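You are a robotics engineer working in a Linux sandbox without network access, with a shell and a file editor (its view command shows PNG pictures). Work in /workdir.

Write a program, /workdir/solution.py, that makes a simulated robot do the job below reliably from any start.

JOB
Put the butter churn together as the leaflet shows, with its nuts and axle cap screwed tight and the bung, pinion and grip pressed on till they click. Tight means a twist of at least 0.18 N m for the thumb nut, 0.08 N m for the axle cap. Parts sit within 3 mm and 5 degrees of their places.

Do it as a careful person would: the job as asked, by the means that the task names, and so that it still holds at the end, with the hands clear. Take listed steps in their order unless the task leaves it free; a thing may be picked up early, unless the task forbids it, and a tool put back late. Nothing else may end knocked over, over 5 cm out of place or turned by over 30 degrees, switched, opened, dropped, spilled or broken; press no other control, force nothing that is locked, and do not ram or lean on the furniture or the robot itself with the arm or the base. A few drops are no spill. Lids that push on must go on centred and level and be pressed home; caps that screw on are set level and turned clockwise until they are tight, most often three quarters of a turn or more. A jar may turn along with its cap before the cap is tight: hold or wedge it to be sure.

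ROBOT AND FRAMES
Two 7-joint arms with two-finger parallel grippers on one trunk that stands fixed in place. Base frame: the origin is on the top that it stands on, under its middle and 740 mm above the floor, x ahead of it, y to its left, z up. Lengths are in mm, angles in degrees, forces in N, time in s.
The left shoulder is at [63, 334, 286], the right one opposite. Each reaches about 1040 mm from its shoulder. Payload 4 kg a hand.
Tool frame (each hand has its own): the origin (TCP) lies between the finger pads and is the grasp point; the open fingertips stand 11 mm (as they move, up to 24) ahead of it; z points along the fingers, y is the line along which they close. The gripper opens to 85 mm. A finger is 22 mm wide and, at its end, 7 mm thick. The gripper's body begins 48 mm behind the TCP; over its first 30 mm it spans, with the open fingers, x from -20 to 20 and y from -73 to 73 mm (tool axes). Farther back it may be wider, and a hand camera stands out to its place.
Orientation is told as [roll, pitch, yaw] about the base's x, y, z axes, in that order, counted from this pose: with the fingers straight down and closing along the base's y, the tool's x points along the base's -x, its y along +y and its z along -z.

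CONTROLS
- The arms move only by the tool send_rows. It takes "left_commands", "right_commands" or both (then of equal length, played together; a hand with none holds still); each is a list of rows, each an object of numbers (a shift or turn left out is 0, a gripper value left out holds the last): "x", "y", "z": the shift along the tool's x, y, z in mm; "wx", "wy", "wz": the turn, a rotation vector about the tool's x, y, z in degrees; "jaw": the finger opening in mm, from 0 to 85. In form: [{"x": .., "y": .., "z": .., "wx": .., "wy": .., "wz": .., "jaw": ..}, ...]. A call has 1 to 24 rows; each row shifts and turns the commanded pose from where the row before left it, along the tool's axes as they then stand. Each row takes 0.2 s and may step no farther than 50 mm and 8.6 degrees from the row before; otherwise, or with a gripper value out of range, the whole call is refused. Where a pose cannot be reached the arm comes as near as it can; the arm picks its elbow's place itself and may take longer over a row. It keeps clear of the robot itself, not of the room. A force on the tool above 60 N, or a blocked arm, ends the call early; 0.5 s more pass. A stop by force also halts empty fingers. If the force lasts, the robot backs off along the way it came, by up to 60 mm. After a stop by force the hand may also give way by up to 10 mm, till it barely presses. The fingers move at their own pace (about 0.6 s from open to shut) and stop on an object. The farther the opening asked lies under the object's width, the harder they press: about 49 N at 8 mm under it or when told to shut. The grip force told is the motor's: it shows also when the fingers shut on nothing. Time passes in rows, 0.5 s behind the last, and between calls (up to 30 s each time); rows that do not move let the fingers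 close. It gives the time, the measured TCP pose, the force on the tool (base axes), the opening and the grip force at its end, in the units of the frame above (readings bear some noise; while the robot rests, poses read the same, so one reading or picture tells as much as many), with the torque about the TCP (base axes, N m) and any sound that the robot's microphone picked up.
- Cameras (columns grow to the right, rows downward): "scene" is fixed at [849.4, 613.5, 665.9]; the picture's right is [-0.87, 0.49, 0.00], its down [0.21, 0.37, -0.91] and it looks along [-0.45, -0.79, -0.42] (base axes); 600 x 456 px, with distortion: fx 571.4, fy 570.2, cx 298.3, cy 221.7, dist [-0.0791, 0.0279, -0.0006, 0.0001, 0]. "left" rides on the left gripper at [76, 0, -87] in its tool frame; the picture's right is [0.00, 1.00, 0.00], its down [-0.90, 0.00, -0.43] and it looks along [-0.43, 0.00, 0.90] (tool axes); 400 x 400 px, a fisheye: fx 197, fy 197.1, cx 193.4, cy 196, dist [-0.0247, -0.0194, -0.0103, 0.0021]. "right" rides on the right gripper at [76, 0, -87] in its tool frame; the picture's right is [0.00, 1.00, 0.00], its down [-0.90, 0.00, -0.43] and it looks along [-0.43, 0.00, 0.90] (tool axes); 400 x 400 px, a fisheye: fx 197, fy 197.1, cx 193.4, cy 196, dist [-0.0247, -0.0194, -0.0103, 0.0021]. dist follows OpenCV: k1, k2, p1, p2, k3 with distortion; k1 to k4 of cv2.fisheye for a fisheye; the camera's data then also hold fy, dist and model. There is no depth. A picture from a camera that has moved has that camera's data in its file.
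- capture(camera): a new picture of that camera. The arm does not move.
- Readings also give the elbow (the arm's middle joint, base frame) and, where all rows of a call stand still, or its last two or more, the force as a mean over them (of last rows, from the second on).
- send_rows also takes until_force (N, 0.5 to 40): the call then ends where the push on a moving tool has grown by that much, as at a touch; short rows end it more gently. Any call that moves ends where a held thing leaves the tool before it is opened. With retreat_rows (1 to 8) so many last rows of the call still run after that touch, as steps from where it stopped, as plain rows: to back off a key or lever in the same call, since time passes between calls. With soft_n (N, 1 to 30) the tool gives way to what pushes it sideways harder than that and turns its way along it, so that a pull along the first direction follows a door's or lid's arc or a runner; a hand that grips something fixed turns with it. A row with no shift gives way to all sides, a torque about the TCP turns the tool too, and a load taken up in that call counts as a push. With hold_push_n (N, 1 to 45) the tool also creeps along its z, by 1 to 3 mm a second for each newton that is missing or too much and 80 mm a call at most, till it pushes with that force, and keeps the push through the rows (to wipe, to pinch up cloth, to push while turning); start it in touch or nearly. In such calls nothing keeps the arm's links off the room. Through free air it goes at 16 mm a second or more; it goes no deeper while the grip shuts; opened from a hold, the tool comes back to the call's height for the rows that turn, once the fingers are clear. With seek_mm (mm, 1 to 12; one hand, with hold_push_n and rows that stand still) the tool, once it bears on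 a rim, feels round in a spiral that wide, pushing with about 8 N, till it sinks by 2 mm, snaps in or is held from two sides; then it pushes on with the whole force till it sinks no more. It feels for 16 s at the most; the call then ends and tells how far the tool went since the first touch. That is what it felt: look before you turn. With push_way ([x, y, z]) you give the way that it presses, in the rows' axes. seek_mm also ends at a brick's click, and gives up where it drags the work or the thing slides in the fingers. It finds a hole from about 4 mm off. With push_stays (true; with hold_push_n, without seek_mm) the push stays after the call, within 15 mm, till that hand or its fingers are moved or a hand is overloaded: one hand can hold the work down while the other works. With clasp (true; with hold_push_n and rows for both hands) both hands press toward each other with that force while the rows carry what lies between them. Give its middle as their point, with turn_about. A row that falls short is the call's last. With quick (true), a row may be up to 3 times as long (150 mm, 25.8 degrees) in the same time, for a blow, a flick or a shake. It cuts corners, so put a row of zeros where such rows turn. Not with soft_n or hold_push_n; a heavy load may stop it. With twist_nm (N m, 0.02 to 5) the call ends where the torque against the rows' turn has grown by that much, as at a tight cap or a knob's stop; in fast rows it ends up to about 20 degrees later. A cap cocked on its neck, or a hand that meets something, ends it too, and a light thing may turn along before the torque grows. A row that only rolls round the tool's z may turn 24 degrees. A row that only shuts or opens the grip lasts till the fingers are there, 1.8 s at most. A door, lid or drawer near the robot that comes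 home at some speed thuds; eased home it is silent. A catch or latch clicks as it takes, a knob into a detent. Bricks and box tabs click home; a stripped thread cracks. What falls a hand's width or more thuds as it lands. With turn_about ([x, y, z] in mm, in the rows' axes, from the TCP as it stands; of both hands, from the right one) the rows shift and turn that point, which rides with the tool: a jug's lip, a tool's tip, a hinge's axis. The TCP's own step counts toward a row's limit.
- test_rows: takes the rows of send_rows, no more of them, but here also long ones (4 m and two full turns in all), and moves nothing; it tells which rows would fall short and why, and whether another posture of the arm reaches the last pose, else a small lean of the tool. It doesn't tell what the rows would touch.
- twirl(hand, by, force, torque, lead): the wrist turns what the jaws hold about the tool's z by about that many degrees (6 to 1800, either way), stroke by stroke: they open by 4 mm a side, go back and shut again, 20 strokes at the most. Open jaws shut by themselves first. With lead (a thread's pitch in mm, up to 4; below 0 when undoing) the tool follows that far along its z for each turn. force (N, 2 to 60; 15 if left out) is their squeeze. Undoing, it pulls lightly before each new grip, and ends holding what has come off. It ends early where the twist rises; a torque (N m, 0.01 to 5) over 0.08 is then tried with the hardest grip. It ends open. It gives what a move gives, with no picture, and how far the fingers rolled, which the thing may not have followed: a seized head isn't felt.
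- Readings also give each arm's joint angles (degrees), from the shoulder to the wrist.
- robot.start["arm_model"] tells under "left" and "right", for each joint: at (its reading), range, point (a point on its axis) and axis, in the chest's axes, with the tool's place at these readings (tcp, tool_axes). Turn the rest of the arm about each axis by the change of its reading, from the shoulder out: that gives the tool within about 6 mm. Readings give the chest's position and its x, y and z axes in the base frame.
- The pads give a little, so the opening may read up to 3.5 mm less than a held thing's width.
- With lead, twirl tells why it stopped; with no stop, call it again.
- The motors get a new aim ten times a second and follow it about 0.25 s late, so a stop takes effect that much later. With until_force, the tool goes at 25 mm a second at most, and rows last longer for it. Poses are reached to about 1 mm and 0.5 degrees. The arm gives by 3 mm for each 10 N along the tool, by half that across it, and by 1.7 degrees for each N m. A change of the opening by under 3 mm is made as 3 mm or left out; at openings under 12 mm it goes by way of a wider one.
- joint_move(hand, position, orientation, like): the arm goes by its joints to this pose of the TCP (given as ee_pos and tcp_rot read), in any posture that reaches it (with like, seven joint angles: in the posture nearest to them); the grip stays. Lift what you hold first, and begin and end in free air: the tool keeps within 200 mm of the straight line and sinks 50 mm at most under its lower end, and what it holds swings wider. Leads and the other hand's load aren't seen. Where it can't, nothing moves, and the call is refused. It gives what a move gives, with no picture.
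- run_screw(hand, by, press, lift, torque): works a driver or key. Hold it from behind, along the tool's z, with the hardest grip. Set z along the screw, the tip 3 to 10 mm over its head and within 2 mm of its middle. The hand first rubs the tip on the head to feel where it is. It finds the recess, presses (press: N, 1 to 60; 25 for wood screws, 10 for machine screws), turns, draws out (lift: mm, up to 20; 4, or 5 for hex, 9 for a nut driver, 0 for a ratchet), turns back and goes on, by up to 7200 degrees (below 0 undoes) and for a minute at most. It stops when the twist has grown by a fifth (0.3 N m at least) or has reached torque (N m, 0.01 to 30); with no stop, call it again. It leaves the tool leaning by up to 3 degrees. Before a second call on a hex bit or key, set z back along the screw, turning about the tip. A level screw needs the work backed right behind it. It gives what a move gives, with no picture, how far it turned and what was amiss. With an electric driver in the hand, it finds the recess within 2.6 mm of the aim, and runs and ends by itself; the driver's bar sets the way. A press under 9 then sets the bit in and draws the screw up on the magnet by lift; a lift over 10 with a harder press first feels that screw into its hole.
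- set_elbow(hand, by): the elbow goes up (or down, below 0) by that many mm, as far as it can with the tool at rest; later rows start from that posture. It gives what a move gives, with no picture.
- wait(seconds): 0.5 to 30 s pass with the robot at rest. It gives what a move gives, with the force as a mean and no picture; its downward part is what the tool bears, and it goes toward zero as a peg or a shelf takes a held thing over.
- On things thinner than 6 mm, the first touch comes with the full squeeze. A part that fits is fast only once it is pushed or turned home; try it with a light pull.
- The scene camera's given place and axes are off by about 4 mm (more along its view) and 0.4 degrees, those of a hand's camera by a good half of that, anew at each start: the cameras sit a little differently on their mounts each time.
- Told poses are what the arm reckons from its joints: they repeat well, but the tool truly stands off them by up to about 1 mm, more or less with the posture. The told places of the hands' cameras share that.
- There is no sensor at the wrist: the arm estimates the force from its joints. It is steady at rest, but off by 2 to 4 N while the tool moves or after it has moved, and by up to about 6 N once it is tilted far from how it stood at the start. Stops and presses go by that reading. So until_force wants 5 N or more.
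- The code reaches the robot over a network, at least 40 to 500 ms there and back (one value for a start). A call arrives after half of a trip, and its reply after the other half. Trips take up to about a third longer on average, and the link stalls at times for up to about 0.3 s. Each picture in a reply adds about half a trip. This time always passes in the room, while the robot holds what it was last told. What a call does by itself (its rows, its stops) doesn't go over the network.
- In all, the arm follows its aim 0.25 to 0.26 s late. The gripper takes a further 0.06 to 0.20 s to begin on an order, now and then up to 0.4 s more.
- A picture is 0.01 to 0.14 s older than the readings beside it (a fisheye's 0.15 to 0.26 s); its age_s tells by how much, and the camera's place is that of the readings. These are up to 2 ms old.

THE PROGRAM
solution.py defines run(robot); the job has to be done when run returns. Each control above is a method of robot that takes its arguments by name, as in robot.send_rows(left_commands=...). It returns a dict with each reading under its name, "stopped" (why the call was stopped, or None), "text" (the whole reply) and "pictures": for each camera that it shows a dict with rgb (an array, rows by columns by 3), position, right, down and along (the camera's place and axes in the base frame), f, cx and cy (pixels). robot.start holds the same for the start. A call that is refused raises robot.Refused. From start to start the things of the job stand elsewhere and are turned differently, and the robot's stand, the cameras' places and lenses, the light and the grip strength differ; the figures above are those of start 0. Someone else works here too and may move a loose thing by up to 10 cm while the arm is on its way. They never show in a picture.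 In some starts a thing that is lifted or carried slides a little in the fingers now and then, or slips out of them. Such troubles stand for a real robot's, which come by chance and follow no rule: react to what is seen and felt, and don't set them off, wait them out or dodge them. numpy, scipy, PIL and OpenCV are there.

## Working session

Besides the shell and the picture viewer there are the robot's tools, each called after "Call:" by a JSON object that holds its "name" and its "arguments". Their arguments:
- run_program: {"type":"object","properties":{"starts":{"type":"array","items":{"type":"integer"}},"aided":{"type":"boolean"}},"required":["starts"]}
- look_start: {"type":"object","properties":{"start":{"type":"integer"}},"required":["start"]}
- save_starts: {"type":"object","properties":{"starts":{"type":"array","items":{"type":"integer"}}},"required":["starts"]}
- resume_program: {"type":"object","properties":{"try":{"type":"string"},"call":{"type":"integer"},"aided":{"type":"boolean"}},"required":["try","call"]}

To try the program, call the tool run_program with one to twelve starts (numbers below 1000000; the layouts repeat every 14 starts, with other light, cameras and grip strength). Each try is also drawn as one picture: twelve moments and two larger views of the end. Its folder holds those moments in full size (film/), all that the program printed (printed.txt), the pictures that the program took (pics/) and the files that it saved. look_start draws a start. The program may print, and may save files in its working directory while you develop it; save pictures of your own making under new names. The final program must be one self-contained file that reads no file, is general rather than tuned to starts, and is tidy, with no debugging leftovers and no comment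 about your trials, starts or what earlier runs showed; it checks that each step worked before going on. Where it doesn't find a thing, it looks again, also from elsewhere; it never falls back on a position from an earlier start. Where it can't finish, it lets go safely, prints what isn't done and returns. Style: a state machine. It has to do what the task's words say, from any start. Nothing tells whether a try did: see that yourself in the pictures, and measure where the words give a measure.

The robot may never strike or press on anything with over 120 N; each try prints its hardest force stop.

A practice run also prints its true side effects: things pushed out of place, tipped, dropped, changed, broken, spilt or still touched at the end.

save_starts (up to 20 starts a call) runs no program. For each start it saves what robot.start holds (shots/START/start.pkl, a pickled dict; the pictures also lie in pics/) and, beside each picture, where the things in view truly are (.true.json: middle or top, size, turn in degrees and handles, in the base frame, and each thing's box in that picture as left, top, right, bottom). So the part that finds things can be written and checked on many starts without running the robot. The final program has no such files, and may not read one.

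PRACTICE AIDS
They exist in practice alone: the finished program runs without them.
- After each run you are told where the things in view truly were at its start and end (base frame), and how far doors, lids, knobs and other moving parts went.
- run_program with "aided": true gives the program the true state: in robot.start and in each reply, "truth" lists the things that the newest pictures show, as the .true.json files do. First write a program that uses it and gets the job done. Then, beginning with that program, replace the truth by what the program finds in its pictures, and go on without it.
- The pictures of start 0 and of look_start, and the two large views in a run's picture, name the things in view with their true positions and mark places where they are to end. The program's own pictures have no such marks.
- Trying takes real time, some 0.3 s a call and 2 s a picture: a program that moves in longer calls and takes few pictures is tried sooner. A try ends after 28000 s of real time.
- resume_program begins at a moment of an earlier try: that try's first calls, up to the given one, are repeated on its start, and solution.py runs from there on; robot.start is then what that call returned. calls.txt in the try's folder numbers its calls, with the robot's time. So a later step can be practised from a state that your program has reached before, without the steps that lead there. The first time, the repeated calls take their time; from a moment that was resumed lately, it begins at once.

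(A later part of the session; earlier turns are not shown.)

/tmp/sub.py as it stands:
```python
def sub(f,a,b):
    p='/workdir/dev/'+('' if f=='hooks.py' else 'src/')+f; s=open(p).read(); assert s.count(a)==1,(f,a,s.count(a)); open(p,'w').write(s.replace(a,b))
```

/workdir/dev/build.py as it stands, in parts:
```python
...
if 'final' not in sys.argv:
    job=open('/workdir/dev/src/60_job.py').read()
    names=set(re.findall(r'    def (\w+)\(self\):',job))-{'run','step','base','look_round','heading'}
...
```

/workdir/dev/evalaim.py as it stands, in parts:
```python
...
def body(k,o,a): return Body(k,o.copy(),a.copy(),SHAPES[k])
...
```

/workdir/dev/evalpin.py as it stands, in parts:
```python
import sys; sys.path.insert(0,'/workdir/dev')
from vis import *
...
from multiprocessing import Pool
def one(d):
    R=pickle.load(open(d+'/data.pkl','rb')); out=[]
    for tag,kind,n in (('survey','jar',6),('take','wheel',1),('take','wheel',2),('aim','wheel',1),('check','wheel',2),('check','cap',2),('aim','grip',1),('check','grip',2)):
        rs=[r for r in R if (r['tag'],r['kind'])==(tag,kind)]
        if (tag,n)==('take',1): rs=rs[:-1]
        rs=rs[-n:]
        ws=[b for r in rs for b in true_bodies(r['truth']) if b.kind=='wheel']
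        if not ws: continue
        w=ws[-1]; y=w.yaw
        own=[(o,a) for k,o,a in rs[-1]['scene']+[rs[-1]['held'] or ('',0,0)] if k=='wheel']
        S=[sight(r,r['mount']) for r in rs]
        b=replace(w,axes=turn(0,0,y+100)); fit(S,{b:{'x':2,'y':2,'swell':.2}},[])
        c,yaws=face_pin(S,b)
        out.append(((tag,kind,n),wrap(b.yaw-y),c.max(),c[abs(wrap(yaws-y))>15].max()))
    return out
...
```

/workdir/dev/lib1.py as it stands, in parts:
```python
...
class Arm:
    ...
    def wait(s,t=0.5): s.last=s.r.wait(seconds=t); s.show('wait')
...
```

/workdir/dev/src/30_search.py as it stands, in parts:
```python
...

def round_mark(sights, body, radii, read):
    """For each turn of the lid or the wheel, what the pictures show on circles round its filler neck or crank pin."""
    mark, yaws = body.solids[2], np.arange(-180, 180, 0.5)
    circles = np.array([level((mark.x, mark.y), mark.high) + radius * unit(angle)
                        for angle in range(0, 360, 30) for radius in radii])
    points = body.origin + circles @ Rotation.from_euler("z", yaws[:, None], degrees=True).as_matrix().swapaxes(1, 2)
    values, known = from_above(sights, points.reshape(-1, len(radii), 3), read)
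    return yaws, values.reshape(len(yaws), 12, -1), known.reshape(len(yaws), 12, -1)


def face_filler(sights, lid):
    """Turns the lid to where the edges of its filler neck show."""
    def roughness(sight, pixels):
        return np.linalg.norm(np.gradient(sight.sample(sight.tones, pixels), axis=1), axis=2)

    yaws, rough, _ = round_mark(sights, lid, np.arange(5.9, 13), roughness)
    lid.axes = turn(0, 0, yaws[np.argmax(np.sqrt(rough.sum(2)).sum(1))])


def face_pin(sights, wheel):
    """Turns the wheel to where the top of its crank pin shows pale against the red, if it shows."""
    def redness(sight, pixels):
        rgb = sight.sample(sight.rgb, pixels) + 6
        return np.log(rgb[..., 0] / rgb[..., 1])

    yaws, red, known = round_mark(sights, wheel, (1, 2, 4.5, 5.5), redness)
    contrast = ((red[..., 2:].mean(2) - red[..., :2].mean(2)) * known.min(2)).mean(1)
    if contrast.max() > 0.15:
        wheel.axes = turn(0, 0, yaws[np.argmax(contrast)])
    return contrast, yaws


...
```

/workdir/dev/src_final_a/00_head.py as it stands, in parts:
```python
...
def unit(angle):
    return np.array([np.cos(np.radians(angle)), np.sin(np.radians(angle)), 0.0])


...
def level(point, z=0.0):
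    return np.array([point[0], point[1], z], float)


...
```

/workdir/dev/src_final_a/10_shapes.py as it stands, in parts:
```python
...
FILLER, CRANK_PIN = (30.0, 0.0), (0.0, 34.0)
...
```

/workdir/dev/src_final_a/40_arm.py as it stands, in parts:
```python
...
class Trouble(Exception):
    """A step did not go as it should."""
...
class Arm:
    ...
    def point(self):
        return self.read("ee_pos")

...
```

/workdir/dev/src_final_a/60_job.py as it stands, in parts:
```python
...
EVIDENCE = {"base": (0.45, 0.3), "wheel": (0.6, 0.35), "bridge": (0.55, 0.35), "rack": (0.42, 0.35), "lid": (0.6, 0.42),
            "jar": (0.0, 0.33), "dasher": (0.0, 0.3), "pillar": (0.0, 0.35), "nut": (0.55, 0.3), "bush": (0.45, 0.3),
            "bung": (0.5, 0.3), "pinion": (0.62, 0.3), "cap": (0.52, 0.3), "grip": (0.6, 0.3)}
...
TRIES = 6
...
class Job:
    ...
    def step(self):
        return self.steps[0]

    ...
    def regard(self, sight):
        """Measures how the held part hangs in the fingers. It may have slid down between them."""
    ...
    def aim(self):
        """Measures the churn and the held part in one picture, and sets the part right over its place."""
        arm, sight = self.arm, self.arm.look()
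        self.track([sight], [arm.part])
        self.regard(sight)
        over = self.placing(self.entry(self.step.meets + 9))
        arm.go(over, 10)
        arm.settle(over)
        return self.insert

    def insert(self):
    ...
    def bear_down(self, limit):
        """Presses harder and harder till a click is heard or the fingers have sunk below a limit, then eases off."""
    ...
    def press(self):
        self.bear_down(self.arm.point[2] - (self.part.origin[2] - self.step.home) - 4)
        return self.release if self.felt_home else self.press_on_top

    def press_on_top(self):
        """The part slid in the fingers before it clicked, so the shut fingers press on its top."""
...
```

```bash
cd /workdir; for dz in 1.5 3 4.5; do sed -e "s/^def one(d):/import vis\n_rm=vis.round_mark\ndef rm(s,b,r,rd):\n    so=list(b.solids); so[2]=replace(so[2],high=so[2].high-$dz); return _rm(s,replace(b,solids=tuple(so)),r,rd)\nvis.round_mark=rm\ndef one(d):/" dev/evalpin.py > /tmp/ep.py; echo dz $dz; python3 /tmp/ep.py; done
```

```text
dz 1.5
('survey', 'jar', 6) 35 err mean 1.2 sd 0.9 max 3.0 contrast min 0.17 med 0.29 rival max 0.03
('take', 'wheel', 1) 34 err mean 0.7 sd 0.7 max 3.0 contrast min 0.34 med 0.42 rival max 0.06
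('take', 'wheel', 2) 34 err mean -1.1 sd 0.5 max 2.5 contrast min 0.40 med 0.48 rival max 0.10
('aim', 'wheel', 1) 33 err mean -0.7 sd 1.0 max 3.0 contrast min 0.48 med 0.53 rival max 0.37
('check', 'wheel', 2) 33 err mean -0.2 sd 0.6 max 1.5 contrast min 0.41 med 0.47 rival max 0.08
('check', 'cap', 2) 33 err mean -0.2 sd 0.6 max 1.5 contrast min 0.40 med 0.47 rival max 0.10
('aim', 'grip', 1) 33 err mean -1.0 sd 0.7 max 2.5 contrast min 0.48 med 0.56 rival max 0.12
('check', 'grip', 2) 33 err mean 43.8 sd 54.7 max 100.0 contrast min 0.07 med 0.16 rival max 0.19
dz 3
('survey', 'jar', 6) 35 err mean 1.3 sd 1.0 max 3.5 contrast min 0.18 med 0.31 rival max 0.04
('take', 'wheel', 1) 34 err mean 0.9 sd 0.8 max 3.0 contrast min 0.34 med 0.41 rival max 0.06
('take', 'wheel', 2) 34 err mean -0.4 sd 0.5 max 1.5 contrast min 0.39 med 0.46 rival max 0.11
('aim', 'wheel', 1) 33 err mean 1.0 sd 1.1 max 3.0 contrast min 0.44 med 0.48 rival max 0.35
('check', 'wheel', 2) 33 err mean 0.6 sd 0.6 max 1.5 contrast min 0.40 med 0.47 rival max 0.07
('check', 'cap', 2) 33 err mean 0.6 sd 0.5 max 1.5 contrast min 0.41 med 0.46 rival max 0.09
('aim', 'grip', 1) 33 err mean -0.3 sd 0.7 max 1.5 contrast min 0.46 med 0.54 rival max 0.13
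('check', 'grip', 2) 33 err mean 16.6 sd 47.4 max 100.0 contrast min 0.07 med 0.17 rival max 0.20
dz 4.5
('survey', 'jar', 6) 35 err mean 1.4 sd 1.0 max 4.0 contrast min 0.19 med 0.32 rival max 0.04
('take', 'wheel', 1) 34 err mean 1.0 sd 0.8 max 3.0 contrast min 0.33 med 0.40 rival max 0.06
('take', 'wheel', 2) 34 err mean 0.4 sd 0.4 max 1.0 contrast min 0.36 med 0.44 rival max 0.12
('aim', 'wheel', 1) 33 err mean 2.7 sd 1.1 max 4.5 contrast min 0.37 med 0.41 rival max 0.23
('check', 'wheel', 2) 33 err mean 1.3 sd 0.6 max 3.0 contrast min 0.35 med 0.43 rival max 0.09
('check', 'cap', 2) 33 err mean 1.3 sd 0.6 max 2.5 contrast min 0.33 med 0.40 rival max 0.11
('aim', 'grip', 1) 33 err mean 0.5 sd 0.6 max 2.0 contrast min 0.42 med 0.50 rival max 0.14
('check', 'grip', 2) 33 err mean 6.6 sd 39.8 max 100.0 contrast min 0.09 med 0.19 rival max 0.20
```

```bash
cd /workdir; cat > /tmp/e.py <<'EOF'
import sys; sys.path.insert(0,'/workdir/dev')
from sub import sub
sub('30_search.py','''def round_mark(sights, body, radii, read):
    """For each turn of the lid or the wheel, what the pictures show on circles round its filler neck or crank pin."""
    mark, yaws = body.solids[2], np.arange(-180, 180, 0.5)
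    circles = np.array([level((mark.x, mark.y), mark.high) + radius * unit(angle)
                        for angle in range(0, 360, 30) for radius in radii])
''','''def round_mark(sights, body, centre, radii, read):
    """For each turn of a part, what the pictures show on circles round a point of it."""
    yaws = np.arange(-180, 180, 0.5)
    circles = np.array([centre + radius * unit(angle) for angle in range(0, 360, 30) for radius in radii])
''')
sub('30_search.py','round_mark(sights, lid, np.arange(5.9, 13), roughness)','round_mark(sights, lid, level(FILLER, 19.8), np.arange(5.9, 13), roughness)')
sub('30_search.py','round_mark(sights, wheel, (1, 2, 4.5, 5.5), redness)','round_mark(sights, wheel, level(CRANK_PIN, 22), (1, 2, 4.5, 5.5), redness)')
EOF
python3 /tmp/e.py; python3 dev/evalpin.py; grep -l press_on_top runs/0{22,28,29,30}_*/printed.txt | wc -l; grep -h press_on_top runs/0{22,28,29,30}_*/printed.txt | head -40; ls runs | tail -30
```

```text
('survey', 'jar', 6) 35 err mean 1.2 sd 0.9 max 3.0 contrast min 0.17 med 0.30 rival max 0.04
('take', 'wheel', 1) 34 err mean 0.7 sd 0.7 max 2.5 contrast min 0.34 med 0.42 rival max 0.06
('take', 'wheel', 2) 34 err mean -0.8 sd 0.5 max 2.0 contrast min 0.40 med 0.47 rival max 0.11
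('aim', 'wheel', 1) 33 err mean -0.1 sd 1.0 max 2.5 contrast min 0.47 med 0.52 rival max 0.37
('check', 'wheel', 2) 33 err mean 0.1 sd 0.6 max 1.5 contrast min 0.41 med 0.47 rival max 0.07
('check', 'cap', 2) 33 err mean 0.1 sd 0.5 max 1.5 contrast min 0.41 med 0.47 rival max 0.09
('aim', 'grip', 1) 33 err mean -0.8 sd 0.6 max 2.0 contrast min 0.48 med 0.56 rival max 0.13
('check', 'grip', 2) 33 err mean 37.1 sd 54.2 max 100.0 contrast min 0.07 med 0.16 rival max 0.20
0
029_start50
029_start51
029_start52
029_start53
030_start14
030_start16
030_start26
030_start30
030_start40
030_start45
030_start54
030_start55
030_start56
030_start57
030_start58
030_start59
031_start16
032_start16
033_start60
033_start61
033_start62
033_start63
033_start64
033_start65
033_start66
033_start67
033_start68
033_start69
033_start70
033_start71
```

```bash
cd /workdir; cat dev/hooks.py; cat dev/margins.py; cat dev/falltest.py
```

```text
# ================================================================ DEV HOOKS (not in the final program)
import pickle as _pk, time as _time
np.set_printoptions(precision=1, suppress=True, linewidth=220)
_LOG = open('log.txt', 'w'); _REC = []; _J = [None]; _TRUTH = [[]]; _STATE = ['']
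_NAMES = ['axle cap', 'bearing bush', 'churn base', 'churn jar', 'churn lid', 'crank grip', 'filler bung', 'gear bridge', 'gear wheel', 'paddle dasher', 'pillar', 'pinion', 'thumb nut']
def _log(*a): print(*a, file=_LOG, flush=True)
def _now(): return _J[0].link.readings.get('time', 0)
def _true(body):
    if body.solids is WHOLE.get(body.kind):
        ts = [t for t in _TRUTH[0] if t['name'] in _NAMES and t['name'].split()[-1] == body.kind]
        t = min(ts, key=lambda t: np.linalg.norm(body.middle - t['centre']), default=None)
        return f'{body.kind} mid {body.middle} tilt {body.tilt:.0f} yaw {body.yaw:.0f}' + (f" ERR {body.middle - t['centre']} true tilt {t['tilt']}" if t else '')
    best = None
    for t in _TRUTH[0]:
        if t['name'] in _NAMES and t['name'].split()[-1] == body.kind:
            a = t['yaw'] - 90
            o = level(t['centre'], t['foot_top_z'][0]) + {'base': 10.4, 'bridge': 14.4}.get(body.kind, 0) * unit(a)
            if best is None or np.linalg.norm(o - body.origin) < np.linalg.norm(best[0] - body.origin): best = o, a, t['tilt']
    if best is None: return f'{body.kind} {body.origin} y{body.yaw:.1f}'
    return f'{body.kind} {body.origin} y{body.yaw:.1f} ERR {body.origin - best[0]}' + (f' dy{wrap(body.yaw - best[1]):.1f}' if body.kind in ('base', 'bridge', 'lid', 'wheel') else '') + (f' TILT {best[2]}' if best[2] else '')
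_call = Link.call
def _call2(self, control, **k):
    r = _call(self, control, **k)
    if control == 'capture':
        _TRUTH[0] = r.get('truth', [])
    else:
        a = _J[0].arm; rows = k.get('left_commands') or k.get('right_commands') or []
        extra = [x.split('the force on the tool changed')[0] for x in r['text'].split('\n') if not x.startswith(('head pan', 'time', 'left_', 'right_', 'chest', 'left joints', 'right joints'))]
        opts = {q: v for q, v in k.items() if not q.endswith('commands') and q not in ('push_way', 'turn_about', 'hand')}
        p = a.pose
        _log(f"      . {r['time']} {control[:5]}{len(rows)} {opts or ''} {a.point} h{p.heading:.1f} l{p.lean:.1f} F{a.read('ft_force')} w{a.opening}", *extra)
    return r
Link.call = _call2
_look = Arm.look
def _look2(self):
    s = _look(self); j = _J[0]
    _REC.append(dict(tag=_STATE[0], kind=j.step.kind if j.steps else '', time=_now(), hand=self.hand, pic=s.picture, truth=_TRUTH[0], pos=s.tool_origin, rot=s.tool_axes, w=self.opening, mount=self.mount.copy(),
                     scene=[(b.kind, b.origin.copy(), b.axes.copy()) for b in j.scene()], held=self.part and (self.part.kind, self.part.origin.copy(), self.part.axes.copy()), left=len(j.steps),
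                     part=j.part and (j.part.kind, j.part.origin.copy(), j.part.axes.copy())))
    _log(f'    look #{len(_REC) - 1}', _true(self.part) if self.part else '')
    if _STATE[0] == 'find' and j.part:
        for t in _TRUTH[0]:
            if t['name'] in _NAMES and t['name'].split()[-1] == j.part.kind: _log('    TRUTH', t['name'], t['centre'], t['foot_top_z'], 'yaw', t['yaw'], 'tilt', t['tilt'])
    return s
Arm.look = _look2
_fit = fit
def fit(sights, bodies, *a, **k):
    before = [b.origin.copy() for b in bodies]
    r = _fit(sights, bodies, *a, **k)
    for b, o, (s, n) in zip(bodies, before, r):
        if b.solids is not WHOLE.get(b.kind): _log(f'    fit {s:.2f}/{n} moved {b.origin - o}', _true(b))
    if k.get('mount_spread'): _log('    mount', np.round(sights[0].mount, 2).tolist())
    return r
_search = search
def search(sights, kind, *a):
    r = _search(sights, kind, *a); _log('    search', kind, [f'{s:.2f}@{b.origin[0]:.0f},{b.origin[1]:.0f}' for s, b in r]); return r
_mf = measure_fallen
def measure_fallen(*a):
    r = _mf(*a); _log(f'    fallen {r[0]:.2f}', _true(r[1])); return r
_sf = search_fallen
def search_fallen(*a):
    r = _sf(*a); _log('    search_fallen', [f'{s:.2f}@{b.middle[0]:.0f},{b.middle[1]:.0f}' for s, b in r[:6]]); return r
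def _wrap(name):
    f = getattr(Job, name)
    def g(self):
        _STATE[0] = name; t = _time.process_time()
        _log(f'{name} {self.step.kind if self.steps else ""} t={_now()}')
        try: return f(self)
        except Trouble as e:
            _log(f'  TROUBLE in {name}: {e}'); raise
        finally:
            if _time.process_time() - t > 3: _log(f'  cpu {_time.process_time() - t:.1f}')
    g.__name__ = name; setattr(Job, name, g)
for _n in STATES: _wrap(_n)
_print = print
def print(*a, **k):
    _print(*a, **k)
    if 'file' not in k and 'not home yet' in str(a[0]): _log('  TROUBLE in check:', *a)
def run(robot):
    _J[0] = Job(robot)
    try:
        _J[0].run()
        for t in robot.capture(camera='scene').get('truth', []):
            if t['name'] in _NAMES: _log('FINAL', t['name'].split()[-1], *t['centre'][:2], t['foot_top_z'][0], t['yaw'], t['tilt'])
    finally:
        _log('END', _now(), 'left', len(_J[0].steps)); _pk.dump(_REC, open('data.pkl', 'wb'))
import sys; sys.path.insert(0,'/workdir/dev')
from replay import *
import vis
from multiprocessing import Pool
def one(run):
    j,S,mount=surveyed(run); out={'base':[(1,measure(S,replace(j.base),j.scene()[:2]),0,0)]}
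    j.loose=[]
    for kind in j.missing():
        found=[(score,measure(S,b,j.scene()),b) for score,b in j.candidates(kind,S,TABLE)]
        found.sort(key=lambda e:-(e[0]+2*e[1]))
        if not found: print(run,kind,'none'); continue
        b=found[0][2]; j.loose.append(b)
        if kind in('nut','pillar') and len([x for x in j.loose if x.kind==kind])<(2 if kind=='nut' else 3): rest=[]
        else: rest=[e for e in found[1:] if span(e[2].origin,b.origin)>15]
        out.setdefault(kind,[]).append((found[0][0],found[0][1],*(rest[0][:2] if rest else (0,0))))
    return run,out
runs=[os.path.basename(d) for p in sys.argv[1:] for d in sorted(glob.glob(f'/workdir/runs/{p}_*'))]
with Pool(2) as p: res=p.map(one,runs)
print('base shown',sorted((round(o['base'][0][1],2),r[4:]) for r,o in res)[:6])
for kind in EVIDENCE:
    rows=np.array([e for r,o in res for e in o.get(kind,[])]); names=[r[9:] for r,o in res for e in o.get(kind,[])]
    print(f'{kind:7}',EVIDENCE[kind],'score min',np.sort(rows[:,0])[:3],names[rows[:,0].argmin()],'shown min',np.sort(rows[:,1])[:3],names[rows[:,1].argmin()],'median',np.median(rows[:,:2],0),'rival',rows[(rows[:,2]+2*rows[:,3]).argmax(),2:],'least lead',(rows[:,0]+2*rows[:,1]-rows[:,2]-2*rows[:,3]).min().round(2))

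def run(robot):
    import random
    j = _J[0] = Job(robot); arm = j.right
    rnd = random.Random(int(robot.start['pictures']['scene']['rgb'].sum()))
    def of(kind): return [t for t in _TRUTH[0] if t['name'] in _NAMES and t['name'].split()[-1] == kind]
    def tell(kind):
        _TRUTH[0] = robot.capture(camera='scene')['truth']
        return ' '.join(f"{t['centre']} t{t['tilt']};" for t in of(kind) if kind not in ('pillar', 'nut') or t['tilt'] > 2 or t['centre'][2] != 70)
    try:
        j.survey()
        for gone in ('jar', 'lid'): pass
        for kind in ('grip', 'cap', 'nut', 'pinion', 'pillar', 'bush', 'bung'):
            j.steps = [s for s in LEAFLET if s.kind == kind][::-1]; j.troubles = j.turnings = 0; j.blocked, j.dismissed = [], []
            j.use = lambda arm: None
            try:
                j.choose(); j.take()
                goal = j.placing(level(j.base.origin, 200)); hang = arm.point[2] - arm.part.origin[2]
                start = arm.pose; up, over = start.at_least(CRUISE + hang), goal.at_least(CRUISE + hang)
                if kind in RACK_FOOT:
                    spot = level(j.part.origin) + rnd.uniform(50, 130) * unit(rnd.uniform(-10, 45))
                    pose = Pose(level(spot, hang + 45), arm.azimuth(spot) + rnd.choice((-90, 90)), -55)
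                    arm.travel(pose.at_least(VIEW_HEIGHT))
                else:
                    pose = Pose(level(j.part.origin, hang + rnd.uniform(30, 70)) - (15, 0, 0), arm.azimuth(j.part.origin) + rnd.choice((-90, 90)), -70)
                    arm.travel(pose.at_least(VIEW_HEIGHT))
                for z in range(0, 200, 10):
                    if room_for(pose.moved(z * UP), 50, j.scene()) > 15: break
                arm.go(pose.moved(z * UP), 15)
                arm.let_go(50); robot.wait(seconds=2)
                _log('DROP', kind, tell(kind))
                j.troubles, state, t0 = 1, j.recover, _now()
                while state and state.__name__ not in ('choose', 'finish'):
                    try: state = state()
                    except Trouble as trouble:
                        j.troubles += 1; state = j.recover if j.troubles <= 3 else None
                _log('DROP   ->', state and state.__name__, 'troubles', j.troubles, 'turnings', j.turnings, f'{_now() - t0:.0f}s', tell(kind))
                if arm.part: arm.let_go(50)
            except Exception as e:
                import traceback
                _log('DROP', kind, 'failed', traceback.format_exc()[-400:]); arm.let_go(40); arm.go(arm.pose.at_least(VIEW_HEIGHT), 20)
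    finally:
        _pk.dump(_REC, open('data.pkl', 'wb'))
```

```bash
cd /workdir; ls runs/030_start14; grep -h "^press_on_top" runs/0{22,28,29,30}_*/log.txt | awk '{print $2}' | sort | uniq -c; grep -h "TROUBLE" runs/0{22,28,29,30}_*/log.txt | sed 's/[0-9.-]\+/N/g' | sort | uniq -c | sort -rn; for d in runs/033_*; do echo $d; cat $d/printed.txt; done
```

```text
calls.txt
data.pkl
film
film.png
log.txt
pics
printed.txt
solution.py
      6   TROUBLE in find: the pillar is not to be seen
      6   TROUBLE in check: the wheel is not right yet (N mm high, N mm aside, N degrees askew)
      5   TROUBLE in take: the lid is not where it should be
      4   TROUBLE in check: the wheel is not home yet: N mm high, N mm aside, N degrees askew
      3   TROUBLE in take: the wheel slipped out of the fingers
      3   TROUBLE in take: the pinion is not where it should be
      3   TROUBLE in take: the nut slipped out of the fingers
      3   TROUBLE in take: the nut is not where it should be
      3   TROUBLE in take: the left hand does not get to [ N N  N]
      3   TROUBLE in take: the bridge is not where it should be
      3   TROUBLE in check: the lid is not right yet (N mm high, N mm aside, N degrees askew)
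      3   TROUBLE in check: the dasher is not home yet: N mm high, N mm aside, N degrees askew
      2   TROUBLE in set_aside: the wheel slipped out of the fingers
      2   TROUBLE in insert: the nut stays N mm too high
      2   TROUBLE in carry: the nut slipped out of the fingers
      1   TROUBLE in take: the pillar slipped out of the fingers
      1   TROUBLE in take: the jar is not where it should be
      1   TROUBLE in take: the hand met something over the wheel
      1   TROUBLE in take: the hand met something over the pinion
      1   TROUBLE in stand_up: the bush slipped out of the fingers
      1   TROUBLE in set_aside: the pinion slipped out of the fingers
      1   TROUBLE in check: the nut is not home yet: N mm high, N mm aside, N degrees askew
      1   TROUBLE in check: the lid is not home yet: N mm high, N mm aside, N degrees askew
      1   TROUBLE in carry: the wheel slipped out of the fingers
      1   TROUBLE in carry: the pillar slipped out of the fingers
      1   TROUBLE in carry: the lid slipped out of the fingers
      1   TROUBLE in carry: the dasher slipped out of the fingers
      1   TROUBLE in carry: the bush slipped out of the fingers
      1   TROUBLE in carry: the bridge slipped out of the fingers
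      1   TROUBLE in aim: the left hand does not get to [ N N  N]
runs/033_start60
carry: the dasher slipped out of the fingers
find: the dasher is not to be seen
find: the dasher is not to be seen
find: the dasher is not to be seen
find: the dasher is not to be seen
find: the dasher is not to be seen
find: the dasher is not to be seen
not done: dasher, lid, bung, pillar, pillar, pillar, bridge, bush, nut, nut, pinion, wheel, cap, grip
runs/033_start61
runs/033_start62
find: the jar is not to be seen
find: the jar is not to be seen
find: the jar is not to be seen
find: the jar is not to be seen
find: the jar is not to be seen
find: the jar is not to be seen
find: the jar is not to be seen
not done: jar, dasher, lid, bung, pillar, pillar, pillar, bridge, bush, nut, nut, pinion, wheel, cap, grip
runs/033_start63
runs/033_start64
the wheel is not home yet: 0.0 mm high, 0.5 mm aside, 3.3 degrees askew
runs/033_start65
the lid is not home yet: 0.0 mm high, 0.4 mm aside, 3.7 degrees askew
carry: the bridge slipped out of the fingers
take: there is no room to grip the bridge
take: there is no room to grip the bridge
take: there is no room to grip the bridge
not done: bridge, bush, nut, nut, pinion, wheel, cap, grip
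runs/033_start66
runs/033_start67
the dasher is not home yet: 0.0 mm high, 2.9 mm aside, 0.0 degrees askew
take: the bridge is not where it should be
the wheel is not home yet: 0.0 mm high, 0.3 mm aside, 2.7 degrees askew
runs/033_start68
the wheel is not home yet: 0.0 mm high, 0.2 mm aside, 3.8 degrees askew
check: the grip is not where it should be
pick_up: the grip has fallen over and cannot be stood up
pick_up: the fingers missed the grip
pick_up: the grip has fallen over and cannot be stood up
pick_up: the fingers missed the grip
pick_up: the grip has fallen over and cannot be stood up
pick_up: the fingers missed the grip
not done: grip
runs/033_start69
take: the pinion is not where it should be
runs/033_start70
runs/033_start71
take: the lid is not where it should be
the lid is not home yet: 0.0 mm high, 0.7 mm aside, 4.9 degrees askew
carry: the bridge slipped out of the fingers
carry: the wheel slipped out of the fingers
```

```bash
cd /workdir; cat > /tmp/e.py <<'EOF'
import sys; sys.path.insert(0,'/workdir/dev')
from sub import sub
sub('60_job.py','''        self.regard(sight)
        over =''','''        self.regard(sight)
        if self.step.kind == "grip":
            face_pin([sight], self.churn["wheel"])
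        over =''')
sub('60_job.py','''        self.bear_down(self.arm.point[2] - (self.part.origin[2] - self.step.home) - 4)
        return''','''        self.bear_down(self.arm.point[2] - (self.part.origin[2] - self.step.home) - 4)
        if not self.felt_home and self.troubles < 2:
            raise Trouble(f"the {self.step.kind} did not click")
        return''')
sub('30_search.py','''    return contrast, yaws
''','')
EOF
cp dev/src/30_search.py /tmp/30_with_return.py; python3 /tmp/e.py; grep -n "face_pin" dev/src/*; sed -n 1,60p runs/033_start68/calls.txt | head -5; grep -n "snap\|click" runs/033_start68/calls.txt | head
```

```text
dev/src/30_search.py:158:def face_pin(sights, wheel):
dev/src/30_search.py:180:        face_pin(sights, body)
dev/src/60_job.py:448:            face_pin([sight], self.churn["wheel"])
1 5.0 s send_rows
2 6.4 s send_rows
3 10.8 s send_rows
4 12.2 s send_rows
5 13.3 s send_rows
```

```bash
cd /workdir; python3 - <<'EOF'
import sys; sys.path.insert(0,'/workdir/dev')
from sub import sub
sub('60_job.py','if not self.felt_home and self.troubles < 2:','if not self.felt_home and self.step.guide and self.troubles < TRIES // 2:')
EOF
cat > solution.py <<'EOF'
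def run(robot):
    robot.wait(seconds=0.5)
EOF
sed -n 255,280p runs/033_start68/calls.txt; wc -l runs/033_start68/calls.txt
```

```text
255 483.9 s send_rows
256 485.1 s send_rows
257 486.3 s send_rows
258 487.4 s send_rows
259 493.2 s send_rows
260 499.0 s send_rows
261 504.7 s send_rows
262 506.1 s send_rows
263 507.5 s send_rows
264 509.7 s send_rows
265 511.9 s send_rows
266 513.3 s send_rows
267 514.5 s send_rows
268 514.9 s capture
269 519.3 s send_rows
270 520.7 s send_rows
271 521.9 s send_rows
272 522.4 s capture
273 526.8 s send_rows
274 528.1 s send_rows
275 529.3 s send_rows
276 529.8 s capture
277 533.4 s send_rows
278 534.8 s send_rows
279 538.6 s send_rows
280 539.8 s send_rows
1073 runs/033_start68/calls.txt
```

Call:
{"name": "resume_program", "arguments": {"try": "033_start68", "call": 276}}

```text
start 68: the program ran to its end; ended at 532 s after 1 calls; force stops 0; side effects: none; picture: runs/034_start68/film.png
truly, at the start (base frame, mm): churn base middle [210.0, -395.0, 96.0], turned 90.0 degrees; churn jar middle [89.0, -208.0, 48.0], turned 100.0 degrees; paddle dasher middle [123.0, -554.0, 85.0], turned 113.0 degrees; churn lid middle [271.0, -105.0, 13.0], turned 105.0 degrees; pillar middle [51.0, -694.0, 70.0], turned 68.0 degrees; pillar middle [70.0, -645.0, 70.0], turned 68.0 degrees; pillar middle [90.0, -597.0, 70.0], turned 68.0 degrees; gear bridge middle [317.0, -599.0, 10.0], turned 78.0 degrees; bearing bush middle [100.0, -685.0, 20.0], turned 68.0 degrees; gear wheel middle [236.0, -240.0, 12.0], turned 86.0 degrees; filler bung middle [119.0, -637.0, 20.0], turned 68.0 degrees; thumb nut middle [427.0, -472.0, 7.0], turned 63.0 degrees; thumb nut middle [347.0, -456.0, 7.0], turned 64.0 degrees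; pinion middle [340.0, -317.0, 12.0], turned 71.0 degrees; axle cap middle [352.0, -395.0, 10.0], turned 57.0 degrees; crank grip middle [403.0, -255.0, 20.0], turned 64.0 degrees
truly, at the end (base frame, mm): churn base middle [235.0, -403.0, 96.0], turned 99.0 degrees; churn jar middle [246.0, -402.0, 68.0], turned 176.0 degrees; paddle dasher middle [246.0, -402.0, 101.0], turned -163.0 degrees; churn lid middle [246.0, -403.0, 122.0], turned 98.0 degrees; pillar middle [51.0, -694.0, 70.0], turned 68.0 degrees; pillar middle [70.0, -646.0, 70.0], turned 68.0 degrees; pillar middle [181.0, -411.0, 80.0], turned 159.0 degrees; gear bridge middle [317.0, -599.0, 10.0], turned 78.0 degrees; bearing bush middle [100.0, -685.0, 20.0], turned 68.0 degrees; gear wheel middle [236.0, -240.0, 12.0], turned 86.0 degrees; filler bung middle [275.0, -399.0, 132.0], turned 126.0 degrees; thumb nut middle [427.0, -472.0, 7.0], turned 63.0 degrees; thumb nut middle [347.0, -456.0, 7.0], turned 64.0 degrees; pinion middle [401.0, -319.0, 12.0], turned 74.0 degrees; axle cap middle [352.0, -395.0, 10.0], turned 57.0 degrees; crank grip middle [403.0, -255.0, 20.0], turned 64.0 degrees
```

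```bash
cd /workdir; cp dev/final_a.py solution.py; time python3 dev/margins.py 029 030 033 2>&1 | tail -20
```

```text
base shown [(np.float64(0.7), 'start62'), (np.float64(0.71), 'start46'), (np.float64(0.73), 'start42'), (np.float64(0.74), 'start26'), (np.float64(0.74), 'start50'), (np.float64(0.74), 'start57')]
base    (0.45, 0.3) score min [1. 1. 1.] 42 shown min [0.7  0.71 0.73] 62 median [1.   0.76] rival [0. 0.] least lead 2.4
wheel   (0.6, 0.35) score min [0.89 0.9  0.9 ] 30 shown min [0.63 0.64 0.65] 64 median [0.93 0.67] rival [0.22 0.25] least lead 1.52
bridge  (0.55, 0.35) score min [0.88 0.88 0.88] 60 shown min [0.62 0.64 0.66] 62 median [0.92 0.73] rival [0.32 0.37] least lead 1.2
rack    (0.42, 0.35) score min [0.52 0.53 0.54] 71 shown min [0.62 0.65 0.66] 62 median [0.56 0.73] rival [0.39 0.64] least lead 0.27
lid     (0.6, 0.42) score min [0.72 0.79 0.8 ] 26 shown min [0.74 0.77 0.77] 26 median [0.86 0.8 ] rival [0.37 0.33] least lead 1.39
jar     (0.0, 0.33) score min [0.82 0.86 0.87] 48 shown min [0.29 0.35 0.35] 62 median [1.19 0.46] rival [0.85 0.29] least lead 0.22
dasher  (0.0, 0.3) score min [1. 1. 1.] 42 shown min [0.55 0.65 0.66] 47 median [1.   0.77] rival [0. 0.] least lead 2.1
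pillar  (0.0, 0.35) score min [1. 1. 1.] 42 shown min [0.53 0.54 0.55] 42 median [1.   0.69] rival [0. 0.] least lead 2.06
nut     (0.55, 0.3) score min [0.6  0.64 0.68] 54 shown min [0.71 0.71 0.71] 62 median [0.91 0.77] rival [0. 0.] least lead 2.16
bush    (0.45, 0.3) score min [0.6  0.64 0.65] 71 shown min [0.53 0.54 0.54] 26 median [0.69 0.65] rival [0.18 0.23] least lead 1.43
bung    (0.5, 0.3) score min [0.94 0.94 0.94] 45 shown min [0.74 0.75 0.75] 45 median [0.96 0.78] rival [0.2  0.63] least lead 1.08
pinion  (0.62, 0.3) score min [0.78 0.79 0.79] 63 shown min [0.55 0.56 0.57] 26 median [0.86 0.64] rival [0.55 0.57] least lead 0.49
cap     (0.52, 0.3) score min [0.7  0.7  0.71] 68 shown min [0.74 0.75 0.76] 62 median [0.75 0.81] rival [0.11 0.57] least lead 1.24
grip    (0.6, 0.3) score min [0.73 0.77 0.77] 26 shown min [0.74 0.76 0.78] 42 median [0.83 0.81] rival [0.44 0.63] least lead 0.73
real	4m41.393s
user	8m32.753s
sys	0m9.777s
```

```bash
cd /workdir; python3 - <<'EOF'
import sys; sys.path.insert(0,'/workdir/dev')
from sub import sub
sub('60_job.py','"jar": (0.0, 0.33)','"jar": (0.0, 0.22)')
EOF
ls runs/033_start65/pics | grep png | tail -24 | tr '\n' ' '; cat dev/mont.py; ls runs/033_start65/film
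```

```text
432_right.png 436_right.png 442_right.png 456_right.png 460_right.png 464_right.png 468_right.png 472_right.png 477_right.png 481_right.png 487_right.png 491_right.png 495_right.png 499_right.png 504_right.png 508_right.png 512_right.png 518_right.png 522_right.png 526_right.png 531_right.png 535_right.png 539_right.png 543_right.png import sys,glob,cv2,numpy as np
def mont(files,out,cols=3,scale=1.5,crop=None,label=True):
    ims=[]
    for f in files:
        im=cv2.imread(f) if isinstance(f,str) else f
        if crop: im=im[crop[1]:crop[3],crop[0]:crop[2]]
        im=cv2.resize(im,None,fx=scale,fy=scale,interpolation=cv2.INTER_CUBIC)
        if label and isinstance(f,str): cv2.putText(im,f.split('/')[-1][:-4],(3,14),0,0.5,(0,255,255),1)
        ims.append(im)
    h=max(i.shape[0] for i in ims); w=max(i.shape[1] for i in ims)
    ims=[cv2.copyMakeBorder(i,0,h-i.shape[0],0,w-i.shape[1],0) for i in ims]
    while len(ims)%cols: ims.append(np.zeros_like(ims[0]))
    cv2.imwrite(out,np.vstack([np.hstack(ims[i:i+cols]) for i in range(0,len(ims),cols)]))
if __name__=='__main__':
    run=sys.argv[1]; ids=sys.argv[2].split(','); cols=int(sys.argv[3]); sc=float(sys.argv[4]); crop=list(map(int,sys.argv[5].split(','))) if len(sys.argv)>5 else None
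    d=glob.glob(f'/workdir/runs/{run}*')[0]
    fs=[]
    for i in ids:
        a,b=(i.split('-')+[i])[:2]
        for k in range(int(a),int(b)+1): fs+=sorted(glob.glob(f'{d}/pics/{k:03d}_*.png'))
    mont(fs,'/workdir/pics/m.png',cols,sc,crop)
00_0s.png
01_33s.png
02_62s.png
03_96s.png
04_139s.png
05_198s.png
06_253s.png
07_356s.png
08_496s.png
09_643s.png
10_714s.png
11_817s.png
```

```bash
cd /workdir; python3 dev/mont.py 033_start65 432,436,442,456,460,464 3 1.2 0,0,400,330
```

```text
(no output)
```

View /workdir/pics/m.png

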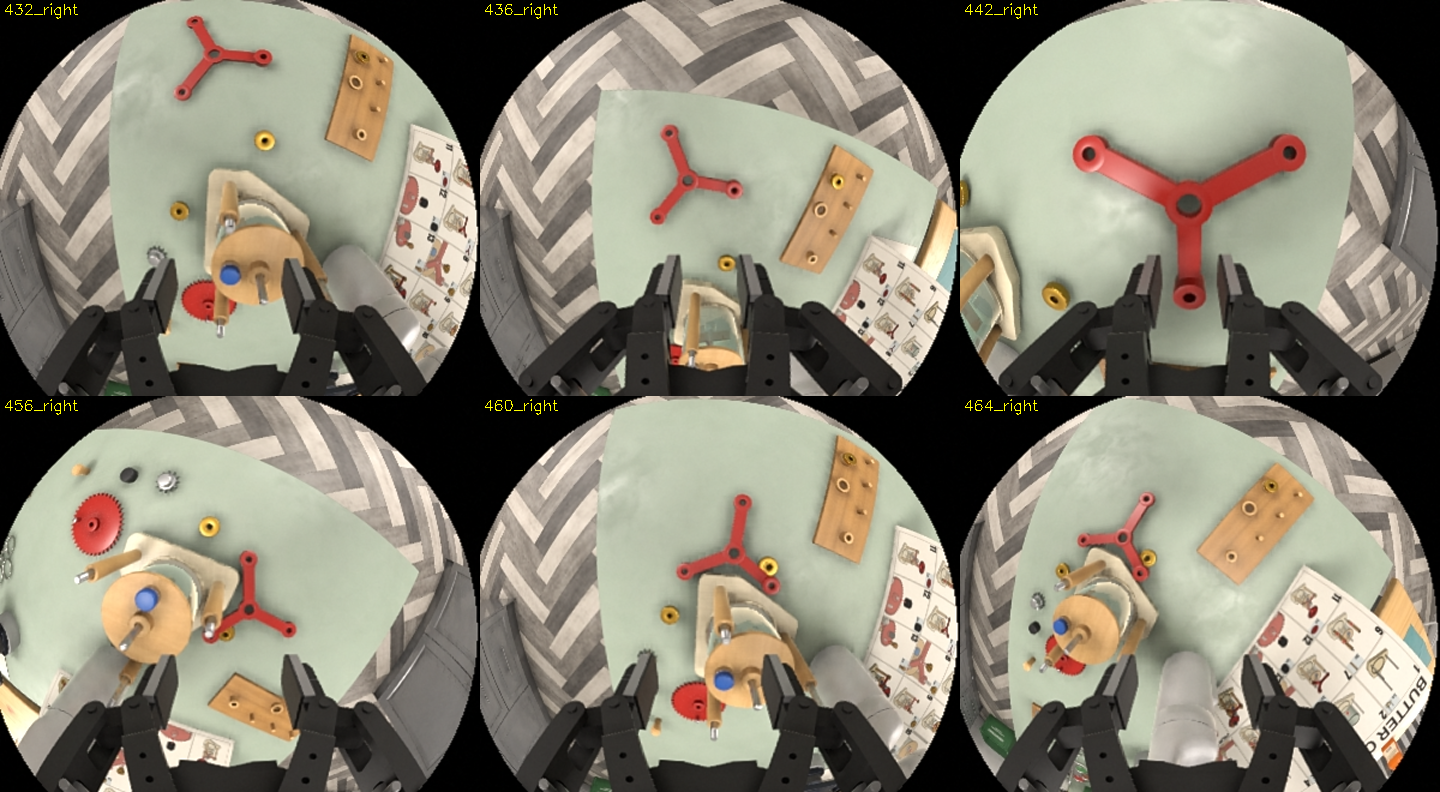

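```bash
cd /workdir; ls runs/033_start60/pics | grep png | tr '\n' ' ' | cut -c1-900
```

```text
000_left.png 000_right.png 000_scene.png 008_right.png 013_right.png 018_right.png 023_right.png 028_right.png 033_right.png 038_right.png 057_right.png 065_left.png 070_left.png 075_left.png 080_left.png 087_left.png 100_left.png 106_left.png 114_left.png 124_right.png 129_right.png 135_right.png 141_right.png 155_right.png 160_right.png 164_right.png 169_right.png 173_right.png 178_right.png 182_right.png 189_right.png 193_right.png 198_right.png 202_right.png 206_right.png 211_right.png 215_right.png 222_right.png 226_right.png 230_right.png 235_right.png 239_right.png 243_right.png 248_right.png 254_right.png 258_right.png 263_right.png 267_right.png 271_right.png 276_right.png 280_right.png 286_right.png 291_right.png 295_right.png 299_right.png 303_right.png 308_right.png 312_right.png 318_right.png 323_right.png 327_right.png 331_right.png 335_right.png 340_right.png 344_right.png
```

```bash
cd /workdir; python3 dev/mont.py 033_start60 135,141,155,160,169,173 3 1.3 0,0,400,330; tail -c 1500 runs/033_start60/calls.txt | head -3; sed -n 138,156p runs/033_start60/calls.txt | tr '\n' ';'
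```

```text
9 s send_rows
235 408.1 s send_rows
236 408.6 s capture
138 252.0 s capture;139 254.9 s send_rows;140 256.3 s send_rows;141 257.4 s send_rows;142 257.9 s capture;143 260.8 s send_rows;144 262.2 s send_rows;145 263.5 s send_rows;146 263.9 s capture;147 266.7 s send_rows;148 268.2 s send_rows;149 269.4 s send_rows;150 269.9 s capture;151 271.5 s send_rows;152 272.6 s send_rows;153 277.0 s send_rows;154 278.4 s send_rows;155 279.6 s send_rows;156 280.1 s capture;
```

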